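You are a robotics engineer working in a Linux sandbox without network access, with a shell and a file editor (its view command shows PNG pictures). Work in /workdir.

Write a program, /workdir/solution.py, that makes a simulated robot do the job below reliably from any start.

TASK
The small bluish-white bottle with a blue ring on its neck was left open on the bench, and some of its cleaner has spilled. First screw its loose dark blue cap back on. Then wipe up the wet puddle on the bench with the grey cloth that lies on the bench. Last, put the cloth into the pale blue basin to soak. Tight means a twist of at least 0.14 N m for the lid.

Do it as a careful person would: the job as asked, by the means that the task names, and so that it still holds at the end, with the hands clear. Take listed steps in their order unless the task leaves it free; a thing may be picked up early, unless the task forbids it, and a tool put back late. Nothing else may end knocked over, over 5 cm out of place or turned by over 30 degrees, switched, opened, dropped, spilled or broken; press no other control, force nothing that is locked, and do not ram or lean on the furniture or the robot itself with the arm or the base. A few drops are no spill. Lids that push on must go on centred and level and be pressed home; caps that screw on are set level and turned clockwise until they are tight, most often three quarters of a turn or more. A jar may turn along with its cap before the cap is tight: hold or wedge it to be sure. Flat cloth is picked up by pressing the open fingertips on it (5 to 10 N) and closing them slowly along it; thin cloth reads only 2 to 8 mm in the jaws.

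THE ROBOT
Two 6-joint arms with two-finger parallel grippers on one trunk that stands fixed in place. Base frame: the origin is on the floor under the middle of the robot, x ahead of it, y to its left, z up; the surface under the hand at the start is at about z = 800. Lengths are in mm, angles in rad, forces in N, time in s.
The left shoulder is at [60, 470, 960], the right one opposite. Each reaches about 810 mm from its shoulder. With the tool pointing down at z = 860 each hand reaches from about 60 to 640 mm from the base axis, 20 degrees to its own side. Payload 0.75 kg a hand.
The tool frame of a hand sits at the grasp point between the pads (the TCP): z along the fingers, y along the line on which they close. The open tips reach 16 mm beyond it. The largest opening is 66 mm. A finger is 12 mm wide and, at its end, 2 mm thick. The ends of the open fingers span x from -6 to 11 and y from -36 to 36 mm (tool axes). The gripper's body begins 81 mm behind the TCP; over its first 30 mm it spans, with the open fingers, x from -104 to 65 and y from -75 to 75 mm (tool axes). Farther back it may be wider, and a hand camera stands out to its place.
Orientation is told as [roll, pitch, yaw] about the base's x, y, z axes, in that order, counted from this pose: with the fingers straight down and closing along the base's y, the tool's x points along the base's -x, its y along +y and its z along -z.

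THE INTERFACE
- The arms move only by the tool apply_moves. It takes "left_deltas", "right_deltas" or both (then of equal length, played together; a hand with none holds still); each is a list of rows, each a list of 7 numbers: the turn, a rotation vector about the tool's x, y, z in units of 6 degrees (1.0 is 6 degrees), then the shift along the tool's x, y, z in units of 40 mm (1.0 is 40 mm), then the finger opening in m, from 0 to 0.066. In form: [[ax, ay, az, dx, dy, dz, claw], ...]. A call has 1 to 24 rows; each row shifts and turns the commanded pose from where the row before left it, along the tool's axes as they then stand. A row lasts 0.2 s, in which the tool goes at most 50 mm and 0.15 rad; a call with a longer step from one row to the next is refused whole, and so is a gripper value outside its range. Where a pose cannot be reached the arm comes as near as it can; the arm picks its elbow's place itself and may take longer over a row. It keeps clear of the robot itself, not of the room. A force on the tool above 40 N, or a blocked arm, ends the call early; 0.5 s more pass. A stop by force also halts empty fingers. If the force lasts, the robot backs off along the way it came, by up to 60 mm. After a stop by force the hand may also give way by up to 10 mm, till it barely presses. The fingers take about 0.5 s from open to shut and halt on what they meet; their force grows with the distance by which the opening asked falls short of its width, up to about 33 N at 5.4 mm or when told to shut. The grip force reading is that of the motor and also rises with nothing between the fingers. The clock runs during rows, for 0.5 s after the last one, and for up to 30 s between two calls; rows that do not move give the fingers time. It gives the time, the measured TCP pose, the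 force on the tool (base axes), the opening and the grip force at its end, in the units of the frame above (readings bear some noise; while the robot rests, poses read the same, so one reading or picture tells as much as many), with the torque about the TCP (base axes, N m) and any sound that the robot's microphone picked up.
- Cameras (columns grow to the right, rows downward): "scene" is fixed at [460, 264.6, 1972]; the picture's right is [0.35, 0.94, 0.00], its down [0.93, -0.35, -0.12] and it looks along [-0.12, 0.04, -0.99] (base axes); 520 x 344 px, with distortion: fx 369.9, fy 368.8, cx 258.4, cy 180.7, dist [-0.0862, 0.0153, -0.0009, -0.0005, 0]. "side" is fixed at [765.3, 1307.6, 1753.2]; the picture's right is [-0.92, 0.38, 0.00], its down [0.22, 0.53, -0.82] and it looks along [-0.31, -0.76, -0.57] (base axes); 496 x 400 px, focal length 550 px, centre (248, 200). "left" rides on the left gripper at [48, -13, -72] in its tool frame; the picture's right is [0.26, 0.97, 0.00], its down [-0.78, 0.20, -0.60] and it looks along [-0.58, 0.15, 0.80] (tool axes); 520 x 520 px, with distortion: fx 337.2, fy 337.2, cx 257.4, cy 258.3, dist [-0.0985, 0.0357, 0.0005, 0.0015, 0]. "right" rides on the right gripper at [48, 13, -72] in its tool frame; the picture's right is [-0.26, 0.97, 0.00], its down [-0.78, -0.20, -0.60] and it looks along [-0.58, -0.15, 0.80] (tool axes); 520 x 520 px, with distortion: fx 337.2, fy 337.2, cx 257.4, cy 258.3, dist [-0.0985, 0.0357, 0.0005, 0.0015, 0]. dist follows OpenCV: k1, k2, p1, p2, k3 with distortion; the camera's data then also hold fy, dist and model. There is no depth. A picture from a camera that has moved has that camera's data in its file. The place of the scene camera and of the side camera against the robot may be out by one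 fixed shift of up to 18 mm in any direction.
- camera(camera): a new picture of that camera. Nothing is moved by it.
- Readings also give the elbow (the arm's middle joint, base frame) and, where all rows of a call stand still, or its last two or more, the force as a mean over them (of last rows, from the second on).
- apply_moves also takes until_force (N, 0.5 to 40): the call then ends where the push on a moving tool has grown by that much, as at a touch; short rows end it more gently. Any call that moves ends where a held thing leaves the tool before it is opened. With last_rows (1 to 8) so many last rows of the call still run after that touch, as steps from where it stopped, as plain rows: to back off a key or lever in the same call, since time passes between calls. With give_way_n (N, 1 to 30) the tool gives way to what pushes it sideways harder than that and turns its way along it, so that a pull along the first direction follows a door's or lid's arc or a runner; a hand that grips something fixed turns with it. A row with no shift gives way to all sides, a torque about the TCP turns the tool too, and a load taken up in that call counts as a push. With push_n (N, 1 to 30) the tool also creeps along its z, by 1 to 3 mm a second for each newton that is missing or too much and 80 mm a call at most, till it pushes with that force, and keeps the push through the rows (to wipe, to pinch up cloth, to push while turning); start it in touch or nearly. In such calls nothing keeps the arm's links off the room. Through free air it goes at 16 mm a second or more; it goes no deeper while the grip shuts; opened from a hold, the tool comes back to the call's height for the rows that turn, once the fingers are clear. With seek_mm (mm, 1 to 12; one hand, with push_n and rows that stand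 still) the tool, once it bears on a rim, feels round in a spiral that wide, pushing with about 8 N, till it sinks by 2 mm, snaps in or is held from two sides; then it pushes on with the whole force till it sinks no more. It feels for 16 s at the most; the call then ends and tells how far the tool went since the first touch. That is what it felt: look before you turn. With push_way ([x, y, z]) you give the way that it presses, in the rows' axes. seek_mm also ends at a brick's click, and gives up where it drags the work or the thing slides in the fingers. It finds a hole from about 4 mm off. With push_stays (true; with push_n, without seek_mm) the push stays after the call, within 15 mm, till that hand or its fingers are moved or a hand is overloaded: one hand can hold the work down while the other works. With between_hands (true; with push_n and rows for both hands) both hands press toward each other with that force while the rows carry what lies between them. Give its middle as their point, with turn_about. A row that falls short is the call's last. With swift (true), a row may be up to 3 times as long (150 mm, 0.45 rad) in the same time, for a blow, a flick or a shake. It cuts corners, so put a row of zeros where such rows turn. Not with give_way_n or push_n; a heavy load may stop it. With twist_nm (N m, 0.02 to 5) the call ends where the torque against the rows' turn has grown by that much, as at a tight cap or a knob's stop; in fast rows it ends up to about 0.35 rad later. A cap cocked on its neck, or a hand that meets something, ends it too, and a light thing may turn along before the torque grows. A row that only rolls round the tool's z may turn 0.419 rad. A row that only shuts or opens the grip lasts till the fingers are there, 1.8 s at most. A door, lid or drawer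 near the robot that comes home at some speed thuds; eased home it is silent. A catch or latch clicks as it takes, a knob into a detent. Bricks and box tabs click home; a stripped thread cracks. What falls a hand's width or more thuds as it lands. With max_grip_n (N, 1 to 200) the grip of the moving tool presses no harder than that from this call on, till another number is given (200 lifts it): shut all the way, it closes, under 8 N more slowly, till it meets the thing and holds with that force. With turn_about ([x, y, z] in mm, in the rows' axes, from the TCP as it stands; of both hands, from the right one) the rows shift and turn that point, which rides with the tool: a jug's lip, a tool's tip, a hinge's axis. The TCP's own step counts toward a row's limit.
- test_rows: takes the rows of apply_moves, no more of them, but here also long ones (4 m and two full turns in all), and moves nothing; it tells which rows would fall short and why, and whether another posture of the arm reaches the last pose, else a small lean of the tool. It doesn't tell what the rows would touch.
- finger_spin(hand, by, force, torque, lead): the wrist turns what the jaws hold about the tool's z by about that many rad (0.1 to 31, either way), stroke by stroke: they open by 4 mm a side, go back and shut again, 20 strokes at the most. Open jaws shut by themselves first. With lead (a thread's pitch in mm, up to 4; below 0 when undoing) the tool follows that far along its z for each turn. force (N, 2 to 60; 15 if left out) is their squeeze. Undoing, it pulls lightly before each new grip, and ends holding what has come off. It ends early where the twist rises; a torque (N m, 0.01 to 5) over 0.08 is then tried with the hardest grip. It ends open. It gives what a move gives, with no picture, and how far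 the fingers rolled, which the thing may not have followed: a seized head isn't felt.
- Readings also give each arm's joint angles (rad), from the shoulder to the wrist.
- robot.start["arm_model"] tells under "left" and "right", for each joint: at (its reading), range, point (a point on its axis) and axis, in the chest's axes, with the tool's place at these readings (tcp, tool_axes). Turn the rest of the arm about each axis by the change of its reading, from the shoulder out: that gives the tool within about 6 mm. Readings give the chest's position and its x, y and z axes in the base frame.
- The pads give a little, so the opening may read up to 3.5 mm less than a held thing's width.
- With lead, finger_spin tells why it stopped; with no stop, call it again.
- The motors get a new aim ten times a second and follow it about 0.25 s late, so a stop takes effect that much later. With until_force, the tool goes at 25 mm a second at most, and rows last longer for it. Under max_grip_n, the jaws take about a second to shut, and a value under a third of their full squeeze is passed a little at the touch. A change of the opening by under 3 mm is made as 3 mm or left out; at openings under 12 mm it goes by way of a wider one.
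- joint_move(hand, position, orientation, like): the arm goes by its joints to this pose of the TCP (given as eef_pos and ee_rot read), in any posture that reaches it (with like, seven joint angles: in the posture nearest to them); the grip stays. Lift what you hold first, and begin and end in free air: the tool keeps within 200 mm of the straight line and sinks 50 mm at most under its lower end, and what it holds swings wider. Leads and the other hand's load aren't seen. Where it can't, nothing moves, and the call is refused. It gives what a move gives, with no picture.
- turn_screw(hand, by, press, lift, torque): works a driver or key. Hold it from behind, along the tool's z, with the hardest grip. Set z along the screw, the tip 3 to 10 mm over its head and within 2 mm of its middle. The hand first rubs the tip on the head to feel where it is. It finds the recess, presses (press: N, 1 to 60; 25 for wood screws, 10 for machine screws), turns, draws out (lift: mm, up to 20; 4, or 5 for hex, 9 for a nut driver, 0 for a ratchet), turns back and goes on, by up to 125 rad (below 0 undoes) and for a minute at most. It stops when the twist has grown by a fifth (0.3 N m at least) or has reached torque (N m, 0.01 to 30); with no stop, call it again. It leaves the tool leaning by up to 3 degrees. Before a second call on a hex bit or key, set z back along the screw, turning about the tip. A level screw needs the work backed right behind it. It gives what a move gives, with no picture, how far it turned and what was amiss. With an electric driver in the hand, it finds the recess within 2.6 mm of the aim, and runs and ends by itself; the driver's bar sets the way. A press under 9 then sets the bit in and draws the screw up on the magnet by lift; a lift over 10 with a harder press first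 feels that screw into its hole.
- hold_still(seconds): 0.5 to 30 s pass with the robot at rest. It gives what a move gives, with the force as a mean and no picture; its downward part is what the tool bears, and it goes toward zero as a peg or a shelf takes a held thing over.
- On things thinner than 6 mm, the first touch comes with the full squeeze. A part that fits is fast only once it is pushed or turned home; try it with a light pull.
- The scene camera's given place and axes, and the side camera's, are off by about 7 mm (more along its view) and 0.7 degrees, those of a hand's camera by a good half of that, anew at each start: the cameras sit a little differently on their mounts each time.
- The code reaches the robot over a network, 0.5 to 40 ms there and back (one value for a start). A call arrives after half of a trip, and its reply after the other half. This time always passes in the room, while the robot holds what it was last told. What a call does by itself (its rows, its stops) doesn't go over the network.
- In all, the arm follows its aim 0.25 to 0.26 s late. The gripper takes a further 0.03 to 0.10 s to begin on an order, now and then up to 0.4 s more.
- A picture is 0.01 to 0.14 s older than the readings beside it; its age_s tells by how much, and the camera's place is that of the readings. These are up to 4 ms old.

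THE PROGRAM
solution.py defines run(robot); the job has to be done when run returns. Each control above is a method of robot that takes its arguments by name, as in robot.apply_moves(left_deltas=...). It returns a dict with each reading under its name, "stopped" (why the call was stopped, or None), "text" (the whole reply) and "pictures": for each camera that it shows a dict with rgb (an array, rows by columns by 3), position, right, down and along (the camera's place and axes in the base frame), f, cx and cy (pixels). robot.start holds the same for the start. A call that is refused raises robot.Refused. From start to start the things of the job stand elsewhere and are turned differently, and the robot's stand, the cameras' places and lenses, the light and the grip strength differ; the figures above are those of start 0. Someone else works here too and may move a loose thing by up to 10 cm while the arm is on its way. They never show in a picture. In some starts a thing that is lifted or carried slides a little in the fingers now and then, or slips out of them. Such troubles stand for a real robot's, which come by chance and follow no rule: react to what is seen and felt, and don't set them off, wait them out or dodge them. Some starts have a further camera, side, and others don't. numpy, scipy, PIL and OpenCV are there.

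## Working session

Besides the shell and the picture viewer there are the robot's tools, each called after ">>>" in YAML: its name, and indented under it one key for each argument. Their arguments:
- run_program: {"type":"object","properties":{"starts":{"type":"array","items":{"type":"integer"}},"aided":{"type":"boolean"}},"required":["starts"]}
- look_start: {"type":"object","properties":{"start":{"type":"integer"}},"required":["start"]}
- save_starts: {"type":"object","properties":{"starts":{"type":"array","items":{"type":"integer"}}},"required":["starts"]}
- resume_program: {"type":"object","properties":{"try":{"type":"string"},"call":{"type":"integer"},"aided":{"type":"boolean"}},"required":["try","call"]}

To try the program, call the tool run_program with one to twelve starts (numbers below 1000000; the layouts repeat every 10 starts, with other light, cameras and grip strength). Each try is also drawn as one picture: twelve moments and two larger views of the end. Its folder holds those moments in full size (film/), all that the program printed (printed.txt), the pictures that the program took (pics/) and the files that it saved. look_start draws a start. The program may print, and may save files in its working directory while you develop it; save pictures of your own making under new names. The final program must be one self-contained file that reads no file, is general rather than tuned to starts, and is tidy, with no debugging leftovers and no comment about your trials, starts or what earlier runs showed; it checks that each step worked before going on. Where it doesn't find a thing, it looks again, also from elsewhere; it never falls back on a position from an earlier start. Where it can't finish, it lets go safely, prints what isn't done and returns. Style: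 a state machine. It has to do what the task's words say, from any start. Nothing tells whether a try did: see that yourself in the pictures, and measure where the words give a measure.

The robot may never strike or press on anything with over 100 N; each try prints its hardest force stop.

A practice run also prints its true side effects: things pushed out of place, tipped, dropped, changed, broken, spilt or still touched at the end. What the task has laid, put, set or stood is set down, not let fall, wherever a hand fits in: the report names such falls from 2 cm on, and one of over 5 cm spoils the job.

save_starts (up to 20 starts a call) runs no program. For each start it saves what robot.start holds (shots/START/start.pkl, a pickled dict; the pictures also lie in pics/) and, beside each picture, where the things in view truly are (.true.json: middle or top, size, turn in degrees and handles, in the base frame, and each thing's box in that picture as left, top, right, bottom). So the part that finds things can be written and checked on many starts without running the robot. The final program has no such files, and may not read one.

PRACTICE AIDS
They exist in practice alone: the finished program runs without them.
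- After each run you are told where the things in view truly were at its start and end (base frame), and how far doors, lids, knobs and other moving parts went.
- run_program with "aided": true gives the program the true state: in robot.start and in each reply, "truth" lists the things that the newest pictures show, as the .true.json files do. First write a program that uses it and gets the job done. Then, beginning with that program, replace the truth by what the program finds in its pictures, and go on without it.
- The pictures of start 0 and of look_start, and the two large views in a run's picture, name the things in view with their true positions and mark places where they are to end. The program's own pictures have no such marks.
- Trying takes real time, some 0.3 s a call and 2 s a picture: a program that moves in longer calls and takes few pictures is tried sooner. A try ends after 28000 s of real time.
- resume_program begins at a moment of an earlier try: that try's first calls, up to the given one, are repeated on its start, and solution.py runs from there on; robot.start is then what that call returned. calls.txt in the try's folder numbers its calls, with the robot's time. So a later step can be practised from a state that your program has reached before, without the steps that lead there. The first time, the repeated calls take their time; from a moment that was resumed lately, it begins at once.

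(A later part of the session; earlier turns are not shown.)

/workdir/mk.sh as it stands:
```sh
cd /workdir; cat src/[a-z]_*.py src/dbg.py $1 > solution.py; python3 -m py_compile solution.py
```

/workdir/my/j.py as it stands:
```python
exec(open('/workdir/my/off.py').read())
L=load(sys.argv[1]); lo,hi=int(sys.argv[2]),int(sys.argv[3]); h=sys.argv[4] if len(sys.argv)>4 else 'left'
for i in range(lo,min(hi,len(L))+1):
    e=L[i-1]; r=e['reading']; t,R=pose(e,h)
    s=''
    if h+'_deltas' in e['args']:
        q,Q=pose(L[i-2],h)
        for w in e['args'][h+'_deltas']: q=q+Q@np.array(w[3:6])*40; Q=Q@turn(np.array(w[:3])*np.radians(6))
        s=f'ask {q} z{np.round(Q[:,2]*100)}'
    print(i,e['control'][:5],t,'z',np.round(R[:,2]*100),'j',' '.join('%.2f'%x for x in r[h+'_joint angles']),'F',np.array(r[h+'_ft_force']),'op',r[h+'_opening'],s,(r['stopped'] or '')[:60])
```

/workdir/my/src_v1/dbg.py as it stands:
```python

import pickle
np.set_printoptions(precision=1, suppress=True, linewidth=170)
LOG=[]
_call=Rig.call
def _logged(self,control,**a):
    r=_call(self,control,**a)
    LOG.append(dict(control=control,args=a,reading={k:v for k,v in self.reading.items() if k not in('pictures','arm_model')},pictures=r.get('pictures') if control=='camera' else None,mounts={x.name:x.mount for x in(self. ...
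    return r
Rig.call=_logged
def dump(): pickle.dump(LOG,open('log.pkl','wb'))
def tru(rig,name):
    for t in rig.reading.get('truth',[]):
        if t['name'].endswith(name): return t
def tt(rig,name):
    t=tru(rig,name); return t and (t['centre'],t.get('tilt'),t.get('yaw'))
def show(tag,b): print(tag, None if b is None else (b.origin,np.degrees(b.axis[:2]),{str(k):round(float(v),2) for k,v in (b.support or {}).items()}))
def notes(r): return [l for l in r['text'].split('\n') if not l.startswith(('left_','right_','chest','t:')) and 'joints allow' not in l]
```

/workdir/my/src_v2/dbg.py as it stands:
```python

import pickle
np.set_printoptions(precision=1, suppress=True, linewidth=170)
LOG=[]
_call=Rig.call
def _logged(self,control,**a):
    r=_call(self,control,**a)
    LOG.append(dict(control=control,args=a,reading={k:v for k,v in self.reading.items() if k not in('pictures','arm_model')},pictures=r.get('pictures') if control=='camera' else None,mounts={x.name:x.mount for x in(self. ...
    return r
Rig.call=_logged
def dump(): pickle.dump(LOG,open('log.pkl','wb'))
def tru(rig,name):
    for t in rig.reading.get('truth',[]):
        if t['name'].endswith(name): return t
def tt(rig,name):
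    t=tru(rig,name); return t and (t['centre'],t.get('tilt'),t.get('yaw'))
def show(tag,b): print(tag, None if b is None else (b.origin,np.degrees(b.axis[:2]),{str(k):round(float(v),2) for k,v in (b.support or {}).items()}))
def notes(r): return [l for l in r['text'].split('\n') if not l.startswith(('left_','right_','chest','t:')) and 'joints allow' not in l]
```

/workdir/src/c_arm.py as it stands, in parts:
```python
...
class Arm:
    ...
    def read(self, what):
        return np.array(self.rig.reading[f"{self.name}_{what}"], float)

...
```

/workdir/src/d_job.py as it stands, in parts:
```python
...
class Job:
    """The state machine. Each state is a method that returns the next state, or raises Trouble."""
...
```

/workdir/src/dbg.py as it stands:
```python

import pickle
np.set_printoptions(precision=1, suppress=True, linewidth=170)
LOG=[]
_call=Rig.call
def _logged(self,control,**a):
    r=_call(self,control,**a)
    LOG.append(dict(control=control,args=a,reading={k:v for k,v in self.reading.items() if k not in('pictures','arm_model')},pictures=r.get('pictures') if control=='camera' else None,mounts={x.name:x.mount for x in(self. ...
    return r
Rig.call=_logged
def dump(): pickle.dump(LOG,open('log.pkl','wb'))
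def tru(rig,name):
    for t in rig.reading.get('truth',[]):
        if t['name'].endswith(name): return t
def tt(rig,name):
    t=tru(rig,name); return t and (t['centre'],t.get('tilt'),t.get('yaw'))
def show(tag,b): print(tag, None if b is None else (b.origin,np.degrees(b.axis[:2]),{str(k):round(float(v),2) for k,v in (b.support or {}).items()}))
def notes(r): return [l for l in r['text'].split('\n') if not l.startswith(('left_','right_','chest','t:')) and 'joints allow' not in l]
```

```bash
cd /workdir && python3 - <<'EOF'
s=open('my/wrap.py').read()
s="""import builtins
_DBG=open('dbg.txt','w')
def dprint(*a,**k): builtins.print(*a,**k,file=_DBG,flush=True)
def print(*a,**k): builtins.print(*a,**k); dprint('!!',*a,**k)
"""+s.replace('print(','dprint(')
open('my/wrap.py','w').write(s)
s=open('src/dbg.py').read().replace('print(','dprint('); open('src/dbg.py','w').write(s)
EOF
cat my/wrap.py > my/full.py; cat >> my/full.py <<'EOF'
def run(robot):
    try: Job(robot).run()
    finally: dump()
EOF
for s in 19 7; do echo; grep -v "in hand \[.*off\|twist" runs/022_start$s/printed.txt | cut -c1-190 | sed -n '9,62p'; done
```

```text
== survey t=17.5 call=17
  seen basin [461.2 462.9] bottle [320.  15.] cap [354. 173.] cloth [559.6 -48.2] puddle [466.6 152.1]
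== pick_cap t=17.5 call=18
  [20] find_bottle (array([327.1,   7.7, 958.4]), array([2.2, 1.2]), {'ring': 0.99, 'body': 0.96, 'mouth': 0.83, 'all': 0.93})
  [21] find_cap (array([355.8, 165.3, 806.8]), array([1.1, 7.6]), {'body': 0.99, 'all': 0.99})
  [25] find_cap (array([360.3, 185. , 806.8]), array([0.6, 1.4]), {'body': 0.98, 'all': 0.98})
  [28] find_cap (array([363. , 183.1, 811.9]), array([0.5, 1.7]), {'body': 0.95, 'all': 0.95})
  true ([329.0, 18.0, 892.0], 0, 3.0) ([361.0, 170.0, 814.0], 0, -90.0) ([569.0, -43.0, 818.0], None, None)
in hand [68.2  0.  73.2]
== lift_cap t=36.9 call=32
== lay_down t=40.8 call=34
  true None None None
  true None None None
== survey t=56.9 call=42
  seen basin [471.6 465.5] bottle [331.7  10.2]* cap [334.  194.4] cloth [569.7 -44.9] puddle [477.  154.7] [11.7 -4.8] [ 9.  10.1]
== pick_cap t=56.9 call=43
  [45] find_bottle (array([329.4,   7.7, 957. ]), array([2.4, 0.7]), {'ring': 0.98, 'body': 0.95, 'mouth': 0.85, 'all': 0.93})
  [46] find_cap (array([325.7, 182.1, 813.9]), array([0.1, 8.1]), {'body': 0.98, 'all': 0.98})
  [49] find_cap (array([326.4, 186.4, 810.5]), array([-2.2,  1.1]), {'body': 0.96, 'all': 0.96})
  [55] find_cap (array([329.8, 202.7, 807.3]), array([ 1.1, -1.9]), {'body': 0.99, 'all': 0.99})
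  [57] find_cap (array([334. , 202.5, 809. ]), array([ 0.6, -1.7]), {'body': 0.97, 'all': 0.97})
  true ([329.0, 19.0, 892.0], 0, 3.0) ([332.0, 188.0, 814.0], 180, -129.0) ([569.0, -43.0, 818.0], None, None)
in hand [68.2  0.  73.2]
== lift_cap t=82.5 call=61
== lay_down t=85.9 call=63
  true ([329.0, 19.0, 891.0], 0, 3.0) ([300.0, 218.0, 814.0], 90, -113.0) ([569.0, -43.0, 818.0], None, None)
  true ([329.0, 19.0, 891.0], 0, 3.0) ([300.0, 218.0, 814.0], 90, -113.0) ([569.0, -43.0, 818.0], None, None)
== survey t=101.9 call=71
  seen basin [471.6 473.1] bottle [334.2   9.2]* cap [303.8 232.4] cloth [569.8 -36.6] puddle [477.  162.2] [11.7 -4.8] [ 9.  10.1] [10.4 10.8]
== pick_cap t=101.9 call=72
  [74] find_bottle (array([332.1,  12.5, 959.6]), array([2.4, 1.4]), {'ring': 0.98, 'body': 0.94, 'mouth': 0.81, 'all': 0.92})
  [75] find_cap (array([296. , 221.7, 832. ]), array([-7.2, -4.8]), {'body': 0.74, 'all': 0.74})
  [75] find_cap (array([295.7, 214. , 810.5]), array([ 54.4, -17.8]), {'body': 0.97, 'all': 0.97})
  [79] find_cap (array([298.6, 234.2, 807.9]), array([-54.9,  16.1]), {'body': 0.99, 'all': 0.99})
  [81] find_cap (array([303.2, 233.7, 809.9]), array([-54.8,  16.7]), {'body': 0.98, 'all': 0.98})
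  true ([329.0, 19.0, 891.0], 0, 3.0) ([301.0, 221.0, 814.0], 90, -116.0) ([569.0, -43.0, 818.0], None, None)
in hand [ 73.2  -0.  -68.2]
== lift_cap t=121.0 call=85
== lay_down t=124.5 call=87
  true ([329.0, 19.0, 891.0], 0, 3.0) ([298.0, 222.0, 814.0], 0, -106.0) ([569.0, -43.0, 818.0], None, None)
  true ([329.0, 19.0, 891.0], 0, 3.0) ([298.0, 222.0, 814.0], 0, -106.0) ([569.0, -43.0, 818.0], None, None)
== survey t=140.9 call=95
  seen basin [471.4 473.3] bottle [337.   15.2]* cap [301.3 238.2] cloth [569.6 -36.6] puddle [476.7 162.5] [11.7 -4.8] [ 9.  10.1] [10.4 10.8] [ 9.8 11.4]
== pick_cap t=140.9 call=96
  [98] find_bottle (array([329.7,  12.4, 961. ]), array([2.5, 1.7]), {'ring': 0.99, 'body': 0.92, 'mouth': 0.84, 'all': 0.91})
  [99] find_cap (array([296. , 217. , 805.2]), array([-6.1,  8.8]), {'body': 0.98, 'all': 0.98})
  [102] find_cap (array([298. , 223.2, 808.2]), array([-12.7,  -6.2]), {'body': 0.95, 'all': 0.95})
  [105] find_cap (array([295.8, 223.8, 814. ]), array([-0.3,  0.5]), {'body': 0.92, 'all': 0.92})
  true ([329.0, 19.0, 891.0], 0, 3.0) ([298.0, 221.0, 814.0], 0, -106.0) ([569.0, -43.0, 818.0], None, None)
in hand [   0.    0. -100.]
== lift_cap t=161.4 call=113
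  true ([329.0, 19.0, 891.0], 0, 3.0) ([297.0, 229.0, 1037.0], 2, -102.0) ([569.0, -43.0, 818.0], None, None)
== seat_cap t=164.6 call=115
== slide_bottle t=164.6 call=115 [315.  35. 800.]

== survey t=19.3 call=17
  seen basin [427.5 429. ] bottle [375.  -62.5] cap [303.3 111.1] cloth [ 510.7 -102.4] puddle [417.2  92.2]
== pick_cap t=19.3 call=18
  [20] find_bottle (array([379. , -48.6, 951. ]), array([5. , 0.7]), {'ring': 0.99, 'body': 0.88, 'mouth': 0.99, 'all': 0.91})
  [21] find_cap (array([310.3, 125.8, 810.3]), array([-6.6,  1.2]), {'body': 0.99, 'all': 0.99})
  [25] find_cap (array([327.4, 141.6, 813.4]), array([-2. ,  0.6]), {'body': 0.98, 'all': 0.98})
  [28] find_cap (array([328.1, 136.2, 815. ]), array([-2.7,  0.8]), {'body': 0.96, 'all': 0.96})
  true ([384.0, -53.0, 892.0], 0, -21.0) ([312.0, 122.0, 814.0], 0, -89.0) ([519.0, -93.0, 818.0], None, None)
in hand [68.2 -0.  73.2]
== lift_cap t=37.6 call=31
== lay_down t=41.0 call=33
  true ([384.0, -53.0, 892.0], 0, -21.0) ([281.0, 157.0, 814.0], 90, -118.0) ([519.0, -93.0, 818.0], None, None)
  true ([384.0, -53.0, 892.0], 0, -21.0) ([281.0, 157.0, 814.0], 90, -118.0) ([519.0, -93.0, 818.0], None, None)
== survey t=57.0 call=41
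  seen basin [447.2 449.3] bottle [389.5 -47.1]* cap [294.7 169.7] cloth [530.7 -81.4] puddle [436.8 112.4] [14.5 15.4] [24.8 25.1]
== pick_cap t=57.0 call=42
  [44] find_bottle (array([383. , -51.8, 951.3]), array([5.1, 0.5]), {'ring': 0.99, 'body': 0.92, 'mouth': 0.98, 'all': 0.94})
  [45] find_cap (array([280.9, 165.3, 842.1]), array([-9.3, -3.2]), {'body': 0.69, 'all': 0.69})
  [45] find_cap (array([281.6, 156.9, 810.1]), array([ 52.3, -23.3]), {'body': 0.95, 'all': 0.95})
  [49] find_cap (array([295.3, 178.9, 813.6]), array([-53.6,  20.2]), {'body': 0.99, 'all': 0.99})
  [54] find_cap (array([285.6, 155.8, 819.2]), array([ 51.7, -24.2]), {'body': 0.99, 'all': 0.99})
  [57] find_cap (array([284.1, 154.9, 821.6]), array([ 52.1, -23.4]), {'body': 0.96, 'all': 0.96})
  true ([384.0, -53.0, 892.0], 0, -21.0) ([281.0, 156.0, 814.0], 90, -118.0) ([519.0, -93.0, 818.0], None, None)
in hand [ 73.2   0.  -68.2]
== lift_cap t=86.3 call=61
== lay_down t=89.5 call=63
  true ([384.0, -53.0, 892.0], 0, -21.0) ([325.0, 141.0, 814.0], 0, 130.0) ([519.0, -93.0, 818.0], None, None)
  true ([384.0, -53.0, 892.0], 0, -21.0) ([325.0, 141.0, 814.0], 0, 130.0) ([519.0, -93.0, 818.0], None, None)
== survey t=112.2 call=72
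  seen basin [442.  444.4] bottle [393.6 -50.7]* cap [333.4 147.7] cloth [525.8 -86.1] puddle [431.7 107.5] [14.5 15.4] [24.8 25.1] [9.1 5.5]
== pick_cap t=112.2 call=73
  [75] find_bottle (array([382.3, -52.5, 954.8]), array([4.7, 0.8]), {'ring': 0.99, 'body': 0.93, 'mouth': 0.96, 'all': 0.94})
  [76] find_cap (array([324.5, 139.3, 805.9]), array([-0.3,  8.6]), {'body': 0.98, 'all': 0.98})
  [79] find_cap (array([327.2, 144.2, 812.5]), array([-12.5,  -4.5]), {'body': 0.95, 'all': 0.95})
  [81] find_cap (array([325. , 144.4, 815.4]), array([-0.7,  0.8]), {'body': 0.97, 'all': 0.97})
  true ([384.0, -53.0, 891.0], 0, -21.0) ([325.0, 140.0, 814.0], 0, 130.0) ([519.0, -93.0, 818.0], None, None)
in hand [   0.    0. -100.]
== lift_cap t=129.0 call=86
  true ([384.0, -53.0, 892.0], 0, -21.0) ([324.0, 144.0, 1035.0], 3, 130.0) ([519.0, -93.0, 818.0], None, None)
== seat_cap t=132.4 call=88
== slide_bottle t=132.4 call=88 [340.  50. 800.]
  true ([331.0, 47.0, 892.0], 1, -22.0) ([324.0, 143.0, 1038.0], 3, 130.0) ([519.0, -93.0, 818.0], None, None)
  [92] in hand [-0.2  0.1  8. ] [ 1.1 -0.9] 26.3  [92] find_bottle (array([330.2,  51.9, 958. ]), array([-0.4,  0.4]), {'ring': 0.89, 'body': 0.87, 'mouth': 0.85, 'all': 0.87})
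  off [13.5 16.8 57.8] sup 0.87 true [13.  16.  58.2] 1 1
  true ([331.0, 50.0, 892.0], 0, -22.0) ([331.0, 51.0, 976.0], 1, -132.0) ([519.0, -93.0, 818.0], None, None)
== tighten t=153.4 call=102
  [112] find_cap (array([331.3,  55.7, 974.5]), array([-3. , -0.6]), {'body': 0.95, 'all': 0.95})
  turned 4.7589999999999995
  true ([331.0, 50.0, 892.0], 0, -22.0) ([331.0, 50.0, 973.0], 0, -42.0) ([519.0, -93.0, 818.0], None, None)
== release_bottle t=177.5 call=115
== slide_bottle t=177.5 call=115 [380.4 -51.9 800. ]
  true ([383.0, -55.0, 892.0], 0, -21.0) ([383.0, -55.0, 973.0], 0, -42.0) ([519.0, -93.0, 818.0], None, None)
  true ([383.0, -54.0, 891.0], 0, -21.0) None ([519.0, -93.0, 818.0], None, None)
== survey t=190.5 call=122
```

View /workdir/runs/022_start19/film.png

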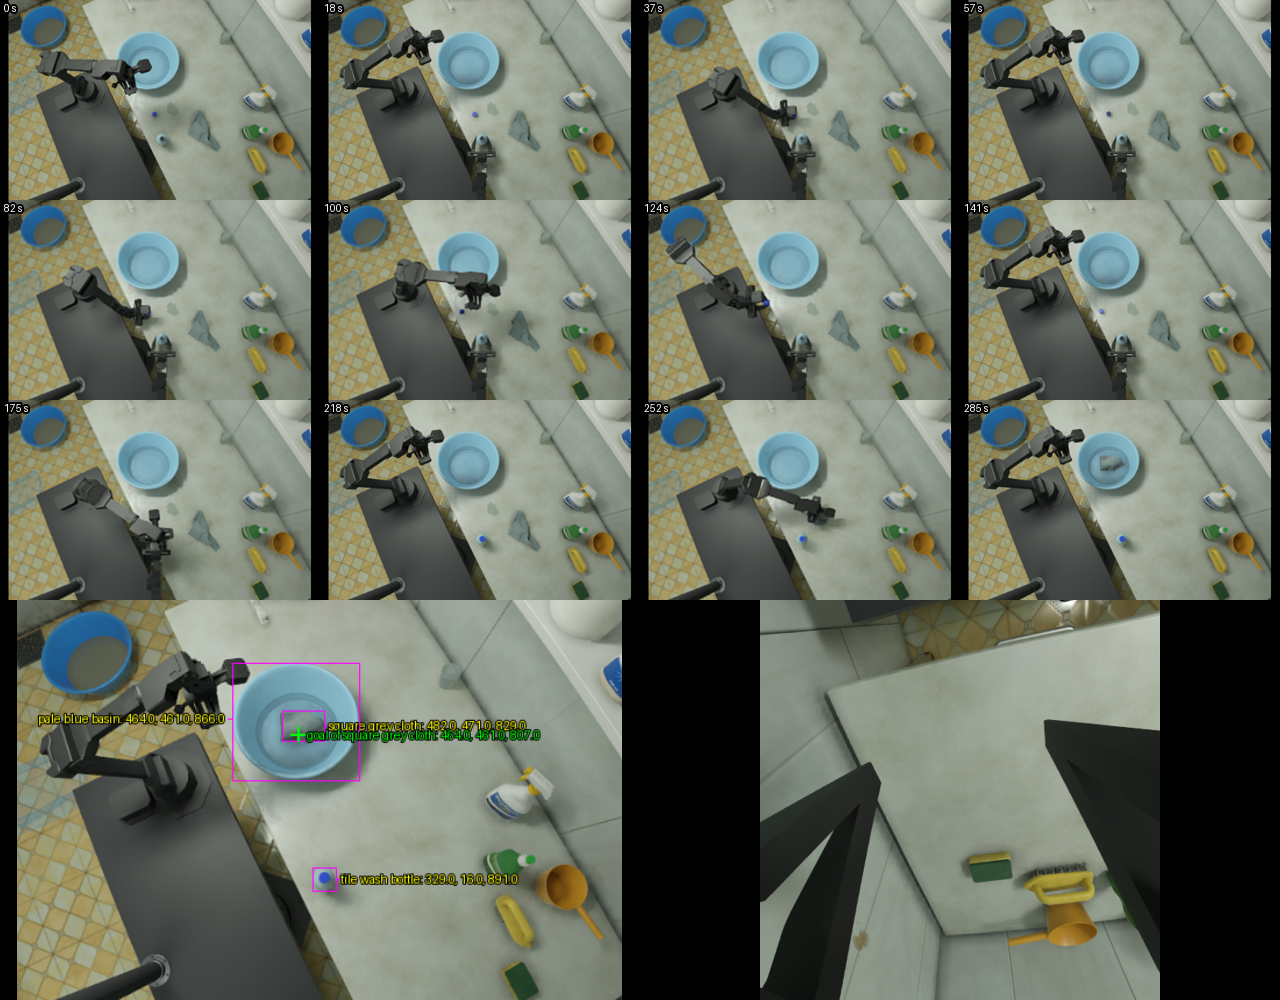

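```bash
cd /workdir && sh mk.sh my/full.py && cp -r src my/src_v3
```

```text
(no output)
```

>>> run_program:
  starts: [100,101,102,104,105,106,107,108,109,110,111,112]

```text
start 100: the program ran to its end; ended at 163 s after 98 calls; force stops 0; side effects: none; picture: runs/023_start100/film.png
truly, at the start (base frame, mm): tile wash bottle middle [286.0, 29.0, 891.0], turned -147.0 degrees; square grey cloth middle [519.0, -43.0, 818.0], its own corners [[547.0, 30.0, 803.0], [478.0, -51.0, 803.0], [532.0, -192.0, 803.0], [433.0, -22.0, 804.0]], 33% lying open; pale blue basin middle [469.0, 518.0, 866.0], turned -17.0 degrees; lid middle [310.0, 170.0, 814.0], turned -90.0 degrees
truly, at the end (base frame, mm): tile wash bottle middle [288.0, 28.0, 891.0], turned -151.0 degrees; square grey cloth middle [474.0, 520.0, 830.0], its own corners [[417.0, 504.0, 807.0], [457.0, 491.0, 819.0], [478.0, 473.0, 807.0], [400.0, 472.0, 828.0]], 20% lying open; pale blue basin middle [469.0, 518.0, 866.0], turned -17.0 degrees
truly, parts that move: spray bottle trigger turns from 0 (shut) to 20 (open) degrees: -0 at the start, -0 to -0 on the way, -0 at the end
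The job is done.

start 101: the program ran to its end; ended at 252 s after 171 calls; force stops 0; side effects: none; picture: runs/023_start101/film.png
truly, at the start (base frame, mm): tile wash bottle middle [297.0, 35.0, 891.0], turned -106.0 degrees; square grey cloth middle [519.0, -93.0, 818.0], its own corners [[547.0, -20.0, 803.0], [478.0, -101.0, 803.0], [532.0, -242.0, 803.0], [433.0, -72.0, 804.0]], 33% lying open; pale blue basin middle [479.0, 462.0, 866.0], turned -11.0 degrees; lid middle [310.0, 120.0, 814.0], turned -90.0 degrees
truly, at the end (base frame, mm): tile wash bottle middle [276.0, 20.0, 891.0], turned -108.0 degrees; square grey cloth middle [485.0, 442.0, 826.0], its own corners [[396.0, 432.0, 807.0], [496.0, 405.0, 828.0], [469.0, 368.0, 807.0], [421.0, 403.0, 817.0]], 26% lying open; pale blue basin middle [479.0, 462.0, 866.0], turned -11.0 degrees
The job is done.

start 102: the program ran to its end; ended at 172 s after 107 calls; force stops 0; side effects: none; picture: runs/023_start102/film.png
truly, at the start (base frame, mm): tile wash bottle middle [300.0, 9.0, 891.0], turned -25.0 degrees; square grey cloth middle [519.0, -93.0, 818.0], its own corners [[547.0, -20.0, 803.0], [478.0, -101.0, 803.0], [532.0, -242.0, 803.0], [433.0, -72.0, 804.0]], 33% lying open; pale blue basin middle [441.0, 473.0, 866.0], turned -114.0 degrees; lid middle [310.0, 120.0, 814.0], turned -90.0 degrees
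truly, at the end (base frame, mm): tile wash bottle middle [296.0, 6.0, 891.0], turned -25.0 degrees; square grey cloth middle [440.0, 462.0, 828.0], its own corners [[350.0, 457.0, 807.0], [439.0, 419.0, 824.0], [433.0, 423.0, 807.0], [375.0, 418.0, 813.0]], 23% lying open; pale blue basin middle [441.0, 473.0, 866.0], turned -114.0 degrees
truly, parts that move: spray bottle trigger turns from 0 (shut) to 20 (open) degrees: -0 at the start, -0 to -0 on the way, -0 at the end
The job is done.

start 104: the program ran to its end; ended at 168 s after 102 calls; force stops 0; side effects: none; picture: runs/023_start104/film.png
truly, at the start (base frame, mm): tile wash bottle middle [289.0, 17.0, 891.0], turned 124.0 degrees; square grey cloth middle [569.0, -93.0, 818.0], its own corners [[597.0, -20.0, 803.0], [528.0, -101.0, 803.0], [582.0, -242.0, 803.0], [483.0, -72.0, 804.0]], 33% lying open; pale blue basin middle [424.0, 459.0, 866.0], turned -99.0 degrees; lid middle [360.0, 120.0, 814.0], turned -90.0 degrees
truly, at the end (base frame, mm): tile wash bottle middle [286.0, 21.0, 891.0], turned 125.0 degrees; square grey cloth middle [446.0, 445.0, 829.0], its own corners [[367.0, 500.0, 807.0], [422.0, 405.0, 838.0], [407.0, 412.0, 807.0], [388.0, 446.0, 807.0]], 21% lying open; pale blue basin middle [424.0, 459.0, 866.0], turned -99.0 degrees
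truly, parts that move: yellow bench drawer slides from 0 (shut) to 330 (open) mm: 0 at the start, 0 to 0 on the way, 0 at the end; green bench drawer slides from 0 (shut) to 330 (open) mm: 0 at the start, 0 to 0 on the way, 0 at the end; spray bottle trigger turns from 0 (shut) to 20 (open) degrees: -0 at the start, -0 to -0 on the way, -0 at the end
The job is done.

start 105: the program ran to its end; ended at 172 s after 107 calls; force stops 0; side effects: none; picture: runs/023_start105/film.png
truly, at the start (base frame, mm): tile wash bottle middle [314.0, 76.0, 891.0], turned 118.0 degrees; square grey cloth middle [519.0, -43.0, 818.0], its own corners [[547.0, 30.0, 803.0], [478.0, -51.0, 803.0], [532.0, -192.0, 803.0], [433.0, -22.0, 804.0]], 33% lying open; pale blue basin middle [511.0, 402.0, 866.0], turned -91.0 degrees; lid middle [310.0, 170.0, 814.0], turned -90.0 degrees
truly, at the end (base frame, mm): tile wash bottle middle [294.0, 60.0, 891.0], turned 114.0 degrees; square grey cloth middle [516.0, 404.0, 828.0], its own corners [[440.0, 424.0, 807.0], [501.0, 369.0, 811.0], [512.0, 369.0, 806.0], [438.0, 375.0, 813.0]], 21% lying open; pale blue basin middle [511.0, 402.0, 866.0], turned -91.0 degrees; lid middle [294.0, 60.0, 973.0], turned -147.0 degrees
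truly, parts that move: spray bottle trigger turns from 0 (shut) to 20 (open) degrees: -0 at the start, -0 to -0 on the way, -0 at the end
The job is done.

start 106: the program ran to its end; ended at 166 s after 101 calls; force stops 0; side effects: none; picture: runs/023_start106/film.png
truly, at the start (base frame, mm): tile wash bottle middle [266.0, 71.0, 891.0], turned 10.0 degrees; square grey cloth middle [519.0, -43.0, 818.0], its own corners [[547.0, 30.0, 803.0], [478.0, -51.0, 803.0], [532.0, -192.0, 803.0], [433.0, -22.0, 804.0]], 33% lying open; pale blue basin middle [575.0, 470.0, 866.0], turned -5.0 degrees; lid middle [310.0, 170.0, 814.0], turned -90.0 degrees
truly, at the end (base frame, mm): tile wash bottle middle [264.0, 73.0, 891.0], turned 10.0 degrees; square grey cloth middle [571.0, 473.0, 828.0], its own corners [[488.0, 469.0, 807.0], [551.0, 439.0, 815.0], [560.0, 440.0, 807.0], [494.0, 443.0, 821.0]], 21% lying open; pale blue basin middle [575.0, 470.0, 866.0], turned -5.0 degrees; lid middle [264.0, 73.0, 972.0], turned -38.0 degrees
truly, parts that move: spray bottle trigger turns from 0 (shut) to 20 (open) degrees: -0 at the start, -0 to -0 on the way, -0 at the end; blue bench drawer slides from 0 (shut) to 330 (open) mm: 0 at the start, 0 to 0 on the way, 0 at the end
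The job is done.

start 107: the program ran to its end; ended at 172 s after 102 calls; force stops 0; side effects: none; picture: runs/023_start107/film.png
truly, at the start (base frame, mm): tile wash bottle middle [381.0, -53.0, 891.0], turned -21.0 degrees; square grey cloth middle [519.0, -93.0, 818.0], its own corners [[547.0, -20.0, 803.0], [478.0, -101.0, 803.0], [532.0, -243.0, 803.0], [433.0, -72.0, 804.0]], 33% lying open; pale blue basin middle [426.0, 436.0, 866.0], turned -175.0 degrees; lid middle [310.0, 120.0, 814.0], turned -90.0 degrees
truly, at the end (base frame, mm): tile wash bottle middle [381.0, -57.0, 891.0], turned -21.0 degrees; square grey cloth middle [449.0, 431.0, 827.0], its own corners [[337.0, 429.0, 807.0], [451.0, 383.0, 822.0], [475.0, 374.0, 807.0], [400.0, 383.0, 807.0]], 25% lying open; pale blue basin middle [426.0, 436.0, 866.0], turned -175.0 degrees
truly, parts that move: spray bottle trigger turns from 0 (shut) to 20 (open) degrees: -0 at the start, -0 to -0 on the way, -0 at the end
The job is done.

start 108: the program ran to its end; ended at 167 s after 101 calls; force stops 0; side effects: none; picture: runs/023_start108/film.png
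truly, at the start (base frame, mm): tile wash bottle middle [322.0, -5.0, 891.0], turned -12.0 degrees; square grey cloth middle [519.0, -93.0, 818.0], its own corners [[547.0, -20.0, 803.0], [478.0, -101.0, 803.0], [532.0, -242.0, 803.0], [433.0, -72.0, 804.0]], 33% lying open; pale blue basin middle [406.0, 482.0, 866.0], turned 8.0 degrees; lid middle [310.0, 120.0, 814.0], turned -90.0 degrees
truly, at the end (base frame, mm): tile wash bottle middle [313.0, -14.0, 891.0], turned -12.0 degrees; square grey cloth middle [409.0, 481.0, 828.0], its own corners [[317.0, 469.0, 807.0], [428.0, 441.0, 827.0], [408.0, 413.0, 807.0], [360.0, 435.0, 812.0]], 24% lying open; pale blue basin middle [406.0, 482.0, 866.0], turned 8.0 degrees
truly, parts that move: spray bottle trigger turns from 0 (shut) to 20 (open) degrees: -0 at the start, -0 to -0 on the way, -0 at the end
The job is done.

start 109: the program ran to its end; ended at 167 s after 104 calls; force stops 0; side effects: none; picture: runs/023_start109/film.png
truly, at the start (base frame, mm): tile wash bottle middle [328.0, 17.0, 891.0], turned 3.0 degrees; square grey cloth middle [569.0, -43.0, 818.0], its own corners [[597.0, 30.0, 803.0], [528.0, -51.0, 803.0], [582.0, -192.0, 803.0], [483.0, -22.0, 804.0]], 33% lying open; pale blue basin middle [464.0, 461.0, 866.0], turned 179.0 degrees; lid middle [360.0, 170.0, 814.0], turned -90.0 degrees
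truly, at the end (base frame, mm): tile wash bottle middle [329.0, 17.0, 891.0], turned 5.0 degrees; square grey cloth middle [467.0, 462.0, 828.0], its own corners [[385.0, 452.0, 807.0], [476.0, 430.0, 815.0], [440.0, 412.0, 807.0], [398.0, 437.0, 822.0]], 22% lying open; pale blue basin middle [464.0, 461.0, 866.0], turned 179.0 degrees
truly, parts that move: yellow bench drawer slides from 0 (shut) to 330 (open) mm: 0 at the start, 0 to 0 on the way, 0 at the end; green bench drawer slides from 0 (shut) to 330 (open) mm: 0 at the start, 0 to 0 on the way, 0 at the end; spray bottle trigger turns from 0 (shut) to 20 (open) degrees: -0 at the start, -0 to -0 on the way, -0 at the end
The job is done.

start 110: the program ran to its end; ended at 158 s after 96 calls; force stops 0; side effects: none; picture: runs/023_start110/film.png
truly, at the start (base frame, mm): tile wash bottle middle [286.0, 29.0, 891.0], turned -147.0 degrees; square grey cloth middle [519.0, -43.0, 818.0], its own corners [[547.0, 30.0, 803.0], [478.0, -51.0, 803.0], [532.0, -192.0, 803.0], [433.0, -22.0, 804.0]], 33% lying open; pale blue basin middle [469.0, 518.0, 866.0], turned -17.0 degrees; lid middle [310.0, 170.0, 814.0], turned -90.0 degrees
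truly, at the end (base frame, mm): tile wash bottle middle [288.0, 30.0, 891.0], turned -148.0 degrees; square grey cloth middle [479.0, 523.0, 830.0], its own corners [[416.0, 505.0, 807.0], [457.0, 498.0, 817.0], [482.0, 475.0, 807.0], [403.0, 480.0, 826.0]], 20% lying open; pale blue basin middle [469.0, 518.0, 866.0], turned -17.0 degrees
truly, parts that move: spray bottle trigger turns from 0 (shut) to 20 (open) degrees: -0 at the start, -0 to -0 on the way, -0 at the end
The job is done.

start 111: the program ran to its end; ended at 209 s after 132 calls; force stops 0; side effects: none; picture: runs/023_start111/film.png
truly, at the start (base frame, mm): tile wash bottle middle [297.0, 35.0, 891.0], turned -106.0 degrees; square grey cloth middle [519.0, -93.0, 818.0], its own corners [[547.0, -20.0, 803.0], [478.0, -101.0, 803.0], [532.0, -243.0, 803.0], [433.0, -72.0, 804.0]], 33% lying open; pale blue basin middle [479.0, 462.0, 866.0], turned -11.0 degrees; lid middle [310.0, 120.0, 814.0], turned -90.0 degrees
truly, at the end (base frame, mm): tile wash bottle middle [278.0, 21.0, 891.0], turned -113.0 degrees; square grey cloth middle [485.0, 446.0, 826.0], its own corners [[393.0, 437.0, 807.0], [490.0, 402.0, 829.0], [463.0, 382.0, 807.0], [425.0, 405.0, 818.0]], 26% lying open; pale blue basin middle [479.0, 462.0, 866.0], turned -11.0 degrees
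truly, parts that move: spray bottle trigger turns from 0 (shut) to 20 (open) degrees: -0 at the start, -0 to -0 on the way, -0 at the end
The job is done.

start 112: the program ran to its end; ended at 175 s after 110 calls; force stops 0; side effects: none; picture: runs/023_start112/film.png
truly, at the start (base frame, mm): tile wash bottle middle [300.0, 9.0, 891.0], turned -25.0 degrees; square grey cloth middle [519.0, -93.0, 818.0], its own corners [[547.0, -20.0, 803.0], [478.0, -101.0, 803.0], [532.0, -242.0, 803.0], [433.0, -72.0, 804.0]], 33% lying open; pale blue basin middle [441.0, 473.0, 866.0], turned -114.0 degrees; lid middle [310.0, 120.0, 814.0], turned -90.0 degrees
truly, at the end (base frame, mm): tile wash bottle middle [297.0, 4.0, 891.0], turned -25.0 degrees; square grey cloth middle [448.0, 458.0, 828.0], its own corners [[357.0, 455.0, 807.0], [449.0, 415.0, 824.0], [442.0, 400.0, 807.0], [385.0, 439.0, 822.0]], 23% lying open; pale blue basin middle [441.0, 473.0, 866.0], turned -114.0 degrees
truly, parts that move: spray bottle trigger turns from 0 (shut) to 20 (open) degrees: -0 at the start, -0 to -0 on the way, -0 at the end; blue bench drawer slides from 0 (shut) to 330 (open) mm: 0 at the start, 0 to 0 on the way, 0 at the end
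The job is done.
```

```bash
cd /workdir; for s in 101 111; do echo; grep -v "in hand \[.*off" runs/023_start$s/dbg.txt | cut -c1-170 | sed -n '9,200p' | grep -v "find_\|seen basin"; done; cat my/c4.py
```

```text
== pick_cap t=18.7 call=19
== lift_cap t=38.5 call=34
== lay_down t=41.7 call=36
== survey t=55.5 call=44
== pick_cap t=55.5 call=45
== lift_cap t=73.9 call=58
== seat_cap t=77.1 call=60
== slide_bottle t=77.1 call=60 [315.  35. 800.]
  off [19.  19.1 61.4] sup 0.86
== tighten t=149.4 call=116
  [119] twist 0.058 j6 1.55 z 980.3 
  [120] twist 0.065 j6 -0.85 z 977.9 
  [121] twist -0.197 j6 -2.35 z 976.7 stopped in row 16 (left hand): the torque grew by the amount
  [122] twist 0.302 j6 -2.35 z 976.8 
  [123] twist 0.578 j6 -2.37 z 976.9 
  turned 4.715
== release_bottle t=173.9 call=129
== slide_bottle t=173.9 call=129 [275.7   9.3 800. ]
== survey t=184.9 call=136
== pick_cloth t=184.9 call=137
  [148] cloth [ 465.8  -51.  1047.9] 13.4
== wipe t=205.6 call=148
  [150] cloth [ 446.4   50.9 1035.5] 13.4
  [153] cloth [451.9  52.  835.1] 13.3
  [160] cloth [ 392.9  117.8 1048.7] 13.3
== inspect t=235.8 call=160
  [162] cloth [ 476.3  443.  1180.5] 12.5
== soak t=240.0 call=163
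== survey t=252.2 call=170
!! The job is done.

== pick_cap t=19.1 call=17
== lift_cap t=39.3 call=32
== lay_down t=42.6 call=34
== survey t=57.7 call=43
== pick_cap t=57.7 call=44
== lift_cap t=80.7 call=62
== seat_cap t=84.2 call=64
  off [20.3 23.3 61.7] sup 0.86
== tighten t=104.7 call=78
  [81] twist 0.088 j6 1.55 z 982.5 
  [82] twist 0.133 j6 -0.84 z 980.8 
  [83] twist -0.332 j6 -2.42 z 979.6 stopped in row 17 (left hand): the torque grew by the amount
  [84] twist 0.045 j6 -2.42 z 979.6 
  [85] twist 0.593 j6 -2.43 z 979.7 
  turned 4.779
== release_bottle t=129.2 call=91
== slide_bottle t=129.2 call=91 [277.2  11.7 800. ]
== survey t=140.8 call=98
== pick_cloth t=140.8 call=99
  [110] cloth [ 474.5  -49.1 1039.9] 17.5
== wipe t=161.7 call=110
  [112] cloth [ 456.6   55.7 1040.5] 17.5
  [114] cloth [462.   53.9 834.6] 17.1
  [121] cloth [ 393.4  120.9 1048.8] 17.1
== inspect t=191.8 call=121
  [123] cloth [ 480.   457.9 1178.4] 16.8
== soak t=196.1 call=124
== survey t=208.6 call=131
!! The job is done.
exec(open('/workdir/my/off.py').read())
ims=[]
for s in sys.argv[1:]:
    L=load(s); V=views(L,'scene')
    for v in (V[0],V[-1]):
        o=Overview(v); im=o.layer(v.rgb)[10:170,120:280]
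        w,b=o.wetness(); w=w[10:170,120:280]
        ims.append(cv2.resize(im[...,::-1].astype(np.uint8),None,fx=1.6,fy=1.6))
        ims.append(cv2.resize(cv2.cvtColor(np.clip(128+w*3000,0,255).astype(np.uint8),cv2.COLOR_GRAY2BGR),None,fx=1.6,fy=1.6))
sheet(ims,4)
ims=[]
for s in sys.argv[1:]:
    L=load(s); v=views(L,'left')[-1]; o=Overview(v); c=o.cloth()
    T={t['name'].split()[-1]:t for t in v.e['reading'].get('truth',[])}
    print(s,v.i,None if c is None else (c.mean(0),len(c)),T['cloth']['centre'])
    v.last=[] if c is None else [(v.pixels(c[::5]),'')]
    ims.append(draw(v))
sheet(ims,3,'/workdir/my/b.png')
```

```bash
cd /workdir && grep "find_\|in hand" runs/023_start101/dbg.txt | cut -c1-170 | sed -n '1,60p'; python3 my/j.py 023_start101 19 44 | cut -c1-200
```

```text
  [9] find_bottle (array([326. ,  16.6, 954.5]), array([1., 1.]), {'ring': 0.99, 'body': 0.97, 'all': 0.97})
  [12] find_bottle (array([321.8,  17.1, 956.9]), array([-0.1, -0.5]), {'ring': 0.99, 'body': 0.94, 'all': 0.95})
  [15] find_bottle (array([319.3,  19.5, 956.2]), array([ 0.1, -0.2]), {'ring': 0.96, 'body': 0.9, 'all': 0.91})
  [21] find_bottle (array([316.3,  24.8, 949.7]), array([-3.2, -0.9]), {'ring': 0.99, 'body': 0.91, 'mouth': 0.78, 'all': 0.9})
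  [22] find_cap (array([311.2, 106.6, 799.6]), array([ 2.5, 10.6]), {'body': 0.98, 'all': 0.98})
  [26] find_cap (array([306. , 106.6, 813.5]), array([0.4, 2.8]), {'body': 0.97, 'all': 0.97})
  [28] find_cap (array([304.9, 109.1, 814.8]), array([-0.1,  3.6]), {'body': 0.96, 'all': 0.96})
  [47] find_bottle (array([320.6,  28.7, 951.9]), array([-3. , -0.8]), {'ring': 0.99, 'body': 0.95, 'mouth': 0.74, 'all': 0.91})
  [48] find_cap (array([290.9, 171.1, 810.3]), array([-0.5,  4.8]), {'body': 0.99, 'all': 0.99})
  [52] find_cap (array([293.7, 170.4, 808.6]), array([-13.4,  -3.4]), {'body': 0.94, 'all': 0.94})
  [54] find_cap (array([288.8, 170.9, 812.5]), array([0.2, 1.7]), {'body': 0.93, 'all': 0.93})
  [63] in hand [2.6 0.3 7. ] [2.1 0.9] 26.5  [63] find_bottle (array([302.9,  25.9, 952.9]), array([-0.8,  1.8]), {'ring': 0.97, 'body': 0.79, 'mouth': 0.91, 'all': 0.86}
  [65] in hand [2.6 0.3 7.1] [2. 1.] 26.5  off [ 3.1 -3.8 43.1] sup 0.81
  [67] in hand [2.6 0.3 7.1] [2.  0.9] 26.5  off [-0.  -2.3 12.5] sup 0.80
  [69] in hand [2.6 0.3 7. ] [2.  1.1] 26.5  off [-1.  -1.2  8.5] sup 0.83
  [71] in hand [2.5 0.3 7.1] [1.9 1. ] 26.5  off [-1.8 -0.4  6. ] sup 0.85
  [73] in hand [2.6 0.3 7.1] [2.  0.9] 26.5  off [-0.5  0.7  5.7] sup 0.84
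  [75] in hand [2.5 0.3 7.1] [1.9 0.9] 26.5  off [0.1 0.2 6.4] sup 0.83
  [82] in hand [2.5 0.3 7. ] [1.8 0.7] 26.5  off [ 3.  -3.6 28.8] sup 0.86
  [84] in hand [2.6 0.3 7. ] [1.9 1. ] 26.5  off [-0.3 -0.2 17.7] sup 0.86
  [86] in hand [2.6 0.3 7. ] [1.9 0.8] 26.5  off [-0.  -0.4 15.1] sup 0.85
  [88] in hand [2.6 0.3 7. ] [2.  0.7] 26.5  off [ 0.  -0.6 14.3] sup 0.87
  [90] in hand [2.6 0.3 7. ] [1.9 0.7] 26.5  off [ 0.1 -0.8 12.2] sup 0.86
  [96] in hand [2.8 0.1 6.4] [ 2.9 -1.3] 26.3  off [ 1.9 -1.5 21.1] sup 0.86
  [98] in hand [2.7 0.1 6.5] [ 2.7 -1.1] 26.3  off [ 2.4 -2.4 19.8] sup 0.84
  [100] in hand [2.7 0.1 6.4] [ 3.  -1.3] 26.3  off [-0.  -0.7  9.6] sup 0.87
  [105] in hand [2.7 0.1 6.5] [ 2.7 -1. ] 26.3  off [-1.7 -0.  19.9] sup 0.84
  [107] in hand [2.8 0.1 6.4] [ 2.9 -1.1] 26.3  off [-1.7 -0.4 20.5] sup 0.86
  [109] in hand [2.7 0.1 6.5] [ 2.8 -1. ] 26.3  off [-0.1 -2.2 20.2] sup 0.81
  [111] in hand [2.7 0.1 6.4] [ 3.  -1.2] 26.3  off [ 0.6 -2.6 16.1] sup 0.85
  [113] in hand [2.7 0.1 6.5] [ 2.8 -1. ] 26.3  off [ 0.  -1.5 10.6] sup 0.83
  [126] find_cap (array([303. ,  31.9, 971.1]), array([-2.4, -1.2]), {'body': 0.95, 'all': 0.95})
19 camer [ 252.5  469.8 1146. ] z [  -2.    0. -100.] j 0.00 -0.49 0.00 1.75 0.00 1.91 0.00 F [ 4.5 -0.5  0.5] op 65.9  
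20 apply [ 301.1  129.3 1073.4] z [   1.    2. -100.] j 0.96 0.21 0.00 1.25 -0.02 1.69 -0.77 F [-10.7  16.  -10.7] op 65.9 ask [ 304.3  126.9 1075. ] z[  -0.    0. -100.] 
21 camer [ 301.1  129.3 1073.4] z [   1.    2. -100.] j 0.96 0.21 0.00 1.25 -0.02 1.69 -0.77 F [-10.7  16.  -10.7] op 65.9  
22 camer [ 301.1  129.3 1073.4] z [   1.    2. -100.] j 0.96 0.21 0.00 1.25 -0.02 1.69 -0.77 F [-10.7  16.  -10.7] op 65.9  
23 apply [ 299.6  114.  1037.2] z [ 20.  -9. -98.] j 1.03 0.11 0.00 1.52 -0.13 1.32 0.37 F [ 11.3 -16.2   6. ] op 65.9 ask [ 295.6  118.9 1045. ] z[ 21. -11. -97.] 
24 apply [296.6 116.7 939.3] z [ 23. -13. -96.] j 1.04 0.14 0.00 1.83 -0.16 0.95 0.46 F [ 2.7 -2.9  6.7] op 65.9 ask [295.3 119.1 922. ] z[ 21. -11. -97.] 
25 apply [294.6 118.4 921.5] z [ 21. -11. -97.] j 1.04 0.18 0.00 1.84 -0.16 0.93 0.46 F [ 2.2 -2.5  6.5] op 65.9 ask [295.3 119.1 922. ] z[ 21. -11. -97.] 
26 camer [294.6 118.4 921.5] z [ 21. -11. -97.] j 1.04 0.18 0.00 1.84 -0.16 0.93 0.46 F [ 2.2 -2.5  6.5] op 65.9  
27 apply [300.1 112.7 857.1] z [ 21. -11. -97.] j 1.04 0.31 0.00 1.89 -0.18 0.75 0.48 F [ 3.  -3.   5.8] op 65.9 ask [300.2 111.1 857.8] z[ 21. -11. -97.] 
28 camer [300.1 112.7 857.1] z [ 21. -11. -97.] j 1.04 0.31 0.00 1.89 -0.18 0.75 0.48 F [ 3.  -3.   5.8] op 65.9  
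29 apply [301.7 111.5 838. ] z [ 21. -10. -97.] j 1.04 0.35 0.00 1.90 -0.20 0.70 0.50 F [ 2.7 -3.8  6.8] op 50.0 ask [302.2 111.2 839.5] z[ 21. -11. -97.] 
30 apply [303.9 110.5 821.4] z [ 21. -10. -97.] j 1.03 0.39 0.00 1.90 -0.21 0.66 0.52 F [-1.3  0.3  5.2] op 50.0 ask [304.9 109.1 822.8] z[ 21. -11. -97.] 
31 apply [304.2 111.1 820.5] z [ 21. -10. -97.] j 1.03 0.39 0.00 1.90 -0.21 0.66 0.52 F [-5.2  7.6  4. ] op 50.0 ask [304.9 109.1 822.8] z[ 21. -11. -97.] 
32 apply [304.2 111.  820.5] z [ 21. -10. -97.] j 1.03 0.39 0.00 1.90 -0.21 0.66 0.52 F [-6.8 10.7  1.6] op 50.0 ask [304.9 109.1 822.8] z[ 21. -11. -97.] 
33 apply [305.1 109.6 821.5] z [ 21. -11. -97.] j 1.03 0.39 0.00 1.90 -0.20 0.66 0.50 F [-5.2  5.9  0.7] op 50.0 ask [304.9 109.1 822.8] z[ 21. -11. -97.] 
34 apply [306.8 108.  822.8] z [ 21. -11. -97.] j 1.03 0.40 0.00 1.89 -0.20 0.66 0.50 F [-4.1  8.   1.5] op 26.5 ask [305.1 109.6 821.5] z[ 21. -11. -97.] 
35 apply [292.1 122.8 897.2] z [ 20.  -8. -98.] j 1.04 0.21 0.00 1.87 -0.16 0.89 0.46 F [-0.6  2.2 -9.4] op 26.5 ask [292.9 119.4 911. ] z[ 21. -11. -97.] 
36 apply [ 290.7  122.1 1040.9] z [ 20.  -8. -98.] j 1.05 0.08 0.00 1.55 -0.13 1.34 0.39 F [-0.7  0.8 -9.4] op 26.5 ask [ 292.1  122.8 1045. ] z[ 20.  -8. -98.] 
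37 apply [ 280.1  171.2 1056.2] z [ 23.  -8. -97.] j 1.02 -0.09 0.00 1.71 -0.16 1.33 0.62 F [  7.2 -13.8   7.3] op 26.5 ask [ 279.1  174.8 1045. ] z[ 24.  -7. -97.] 
38 apply [292.6 167.9 848.6] z [ 25.  -9. -96.] j 1.00 0.19 0.00 2.12 -0.28 0.63 0.80 F [ 0.6 -3.   5.8] op 26.5 ask [290. 170. 837.] z[ 24.  -7. -97.] 
39 apply [292.8 168.1 833.3] z [ 26.  -9. -96.] j 1.00 0.23 0.00 2.13 -0.31 0.58 0.82 F [ 2.2 -3.7  6.5] op 26.5 ask [292.6 167.9 848.6] z[ 25.  -9. -96.] 
40 apply [292.6 168.9 832.3] z [ 26.  -9. -96.] j 1.00 0.23 0.00 2.13 -0.31 0.58 0.83 F [-0.1  0.1  5.3] op 65.9 ask [292.8 168.1 833.3] z[ 26.  -9. -96.] 
41 apply [273.  186.6 904.8] z [ 24.  -5. -97.] j 1.02 0.02 0.00 2.12 -0.23 0.85 0.76 F [  0.1   2.6 -10.7] op 65.9 ask [274.4 178.5 919.9] z[ 26.  -9. -96.] 
42 apply [ 273.5  183.3 1043.9] z [ 24.  -6. -97.] j 1.03 -0.12 0.00 1.78 -0.18 1.31 0.65 F [ -1.1   0.9 -10.1] op 65.9 ask [ 273.   186.6 1045. ] z[ 24.  -5. -97.] 
43 apply [ 271.4  182.5 1114.4] z [ 24.  -6. -97.] j 1.03 -0.12 0.00 1.55 -0.18 1.54 0.62 F [-1.2  2.6 -9.9] op 65.9 ask [ 273.5  183.3 1110. ] z[ 24.  -6. -97.] 
44 joint [ 254.7  470.  1146.9] z [  -1.    0. -100.] j 0.00 -0.49 0.00 1.74 -0.00 1.90 0.00 F [ 9.6 -0.8  6.4] op 65.9  
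```

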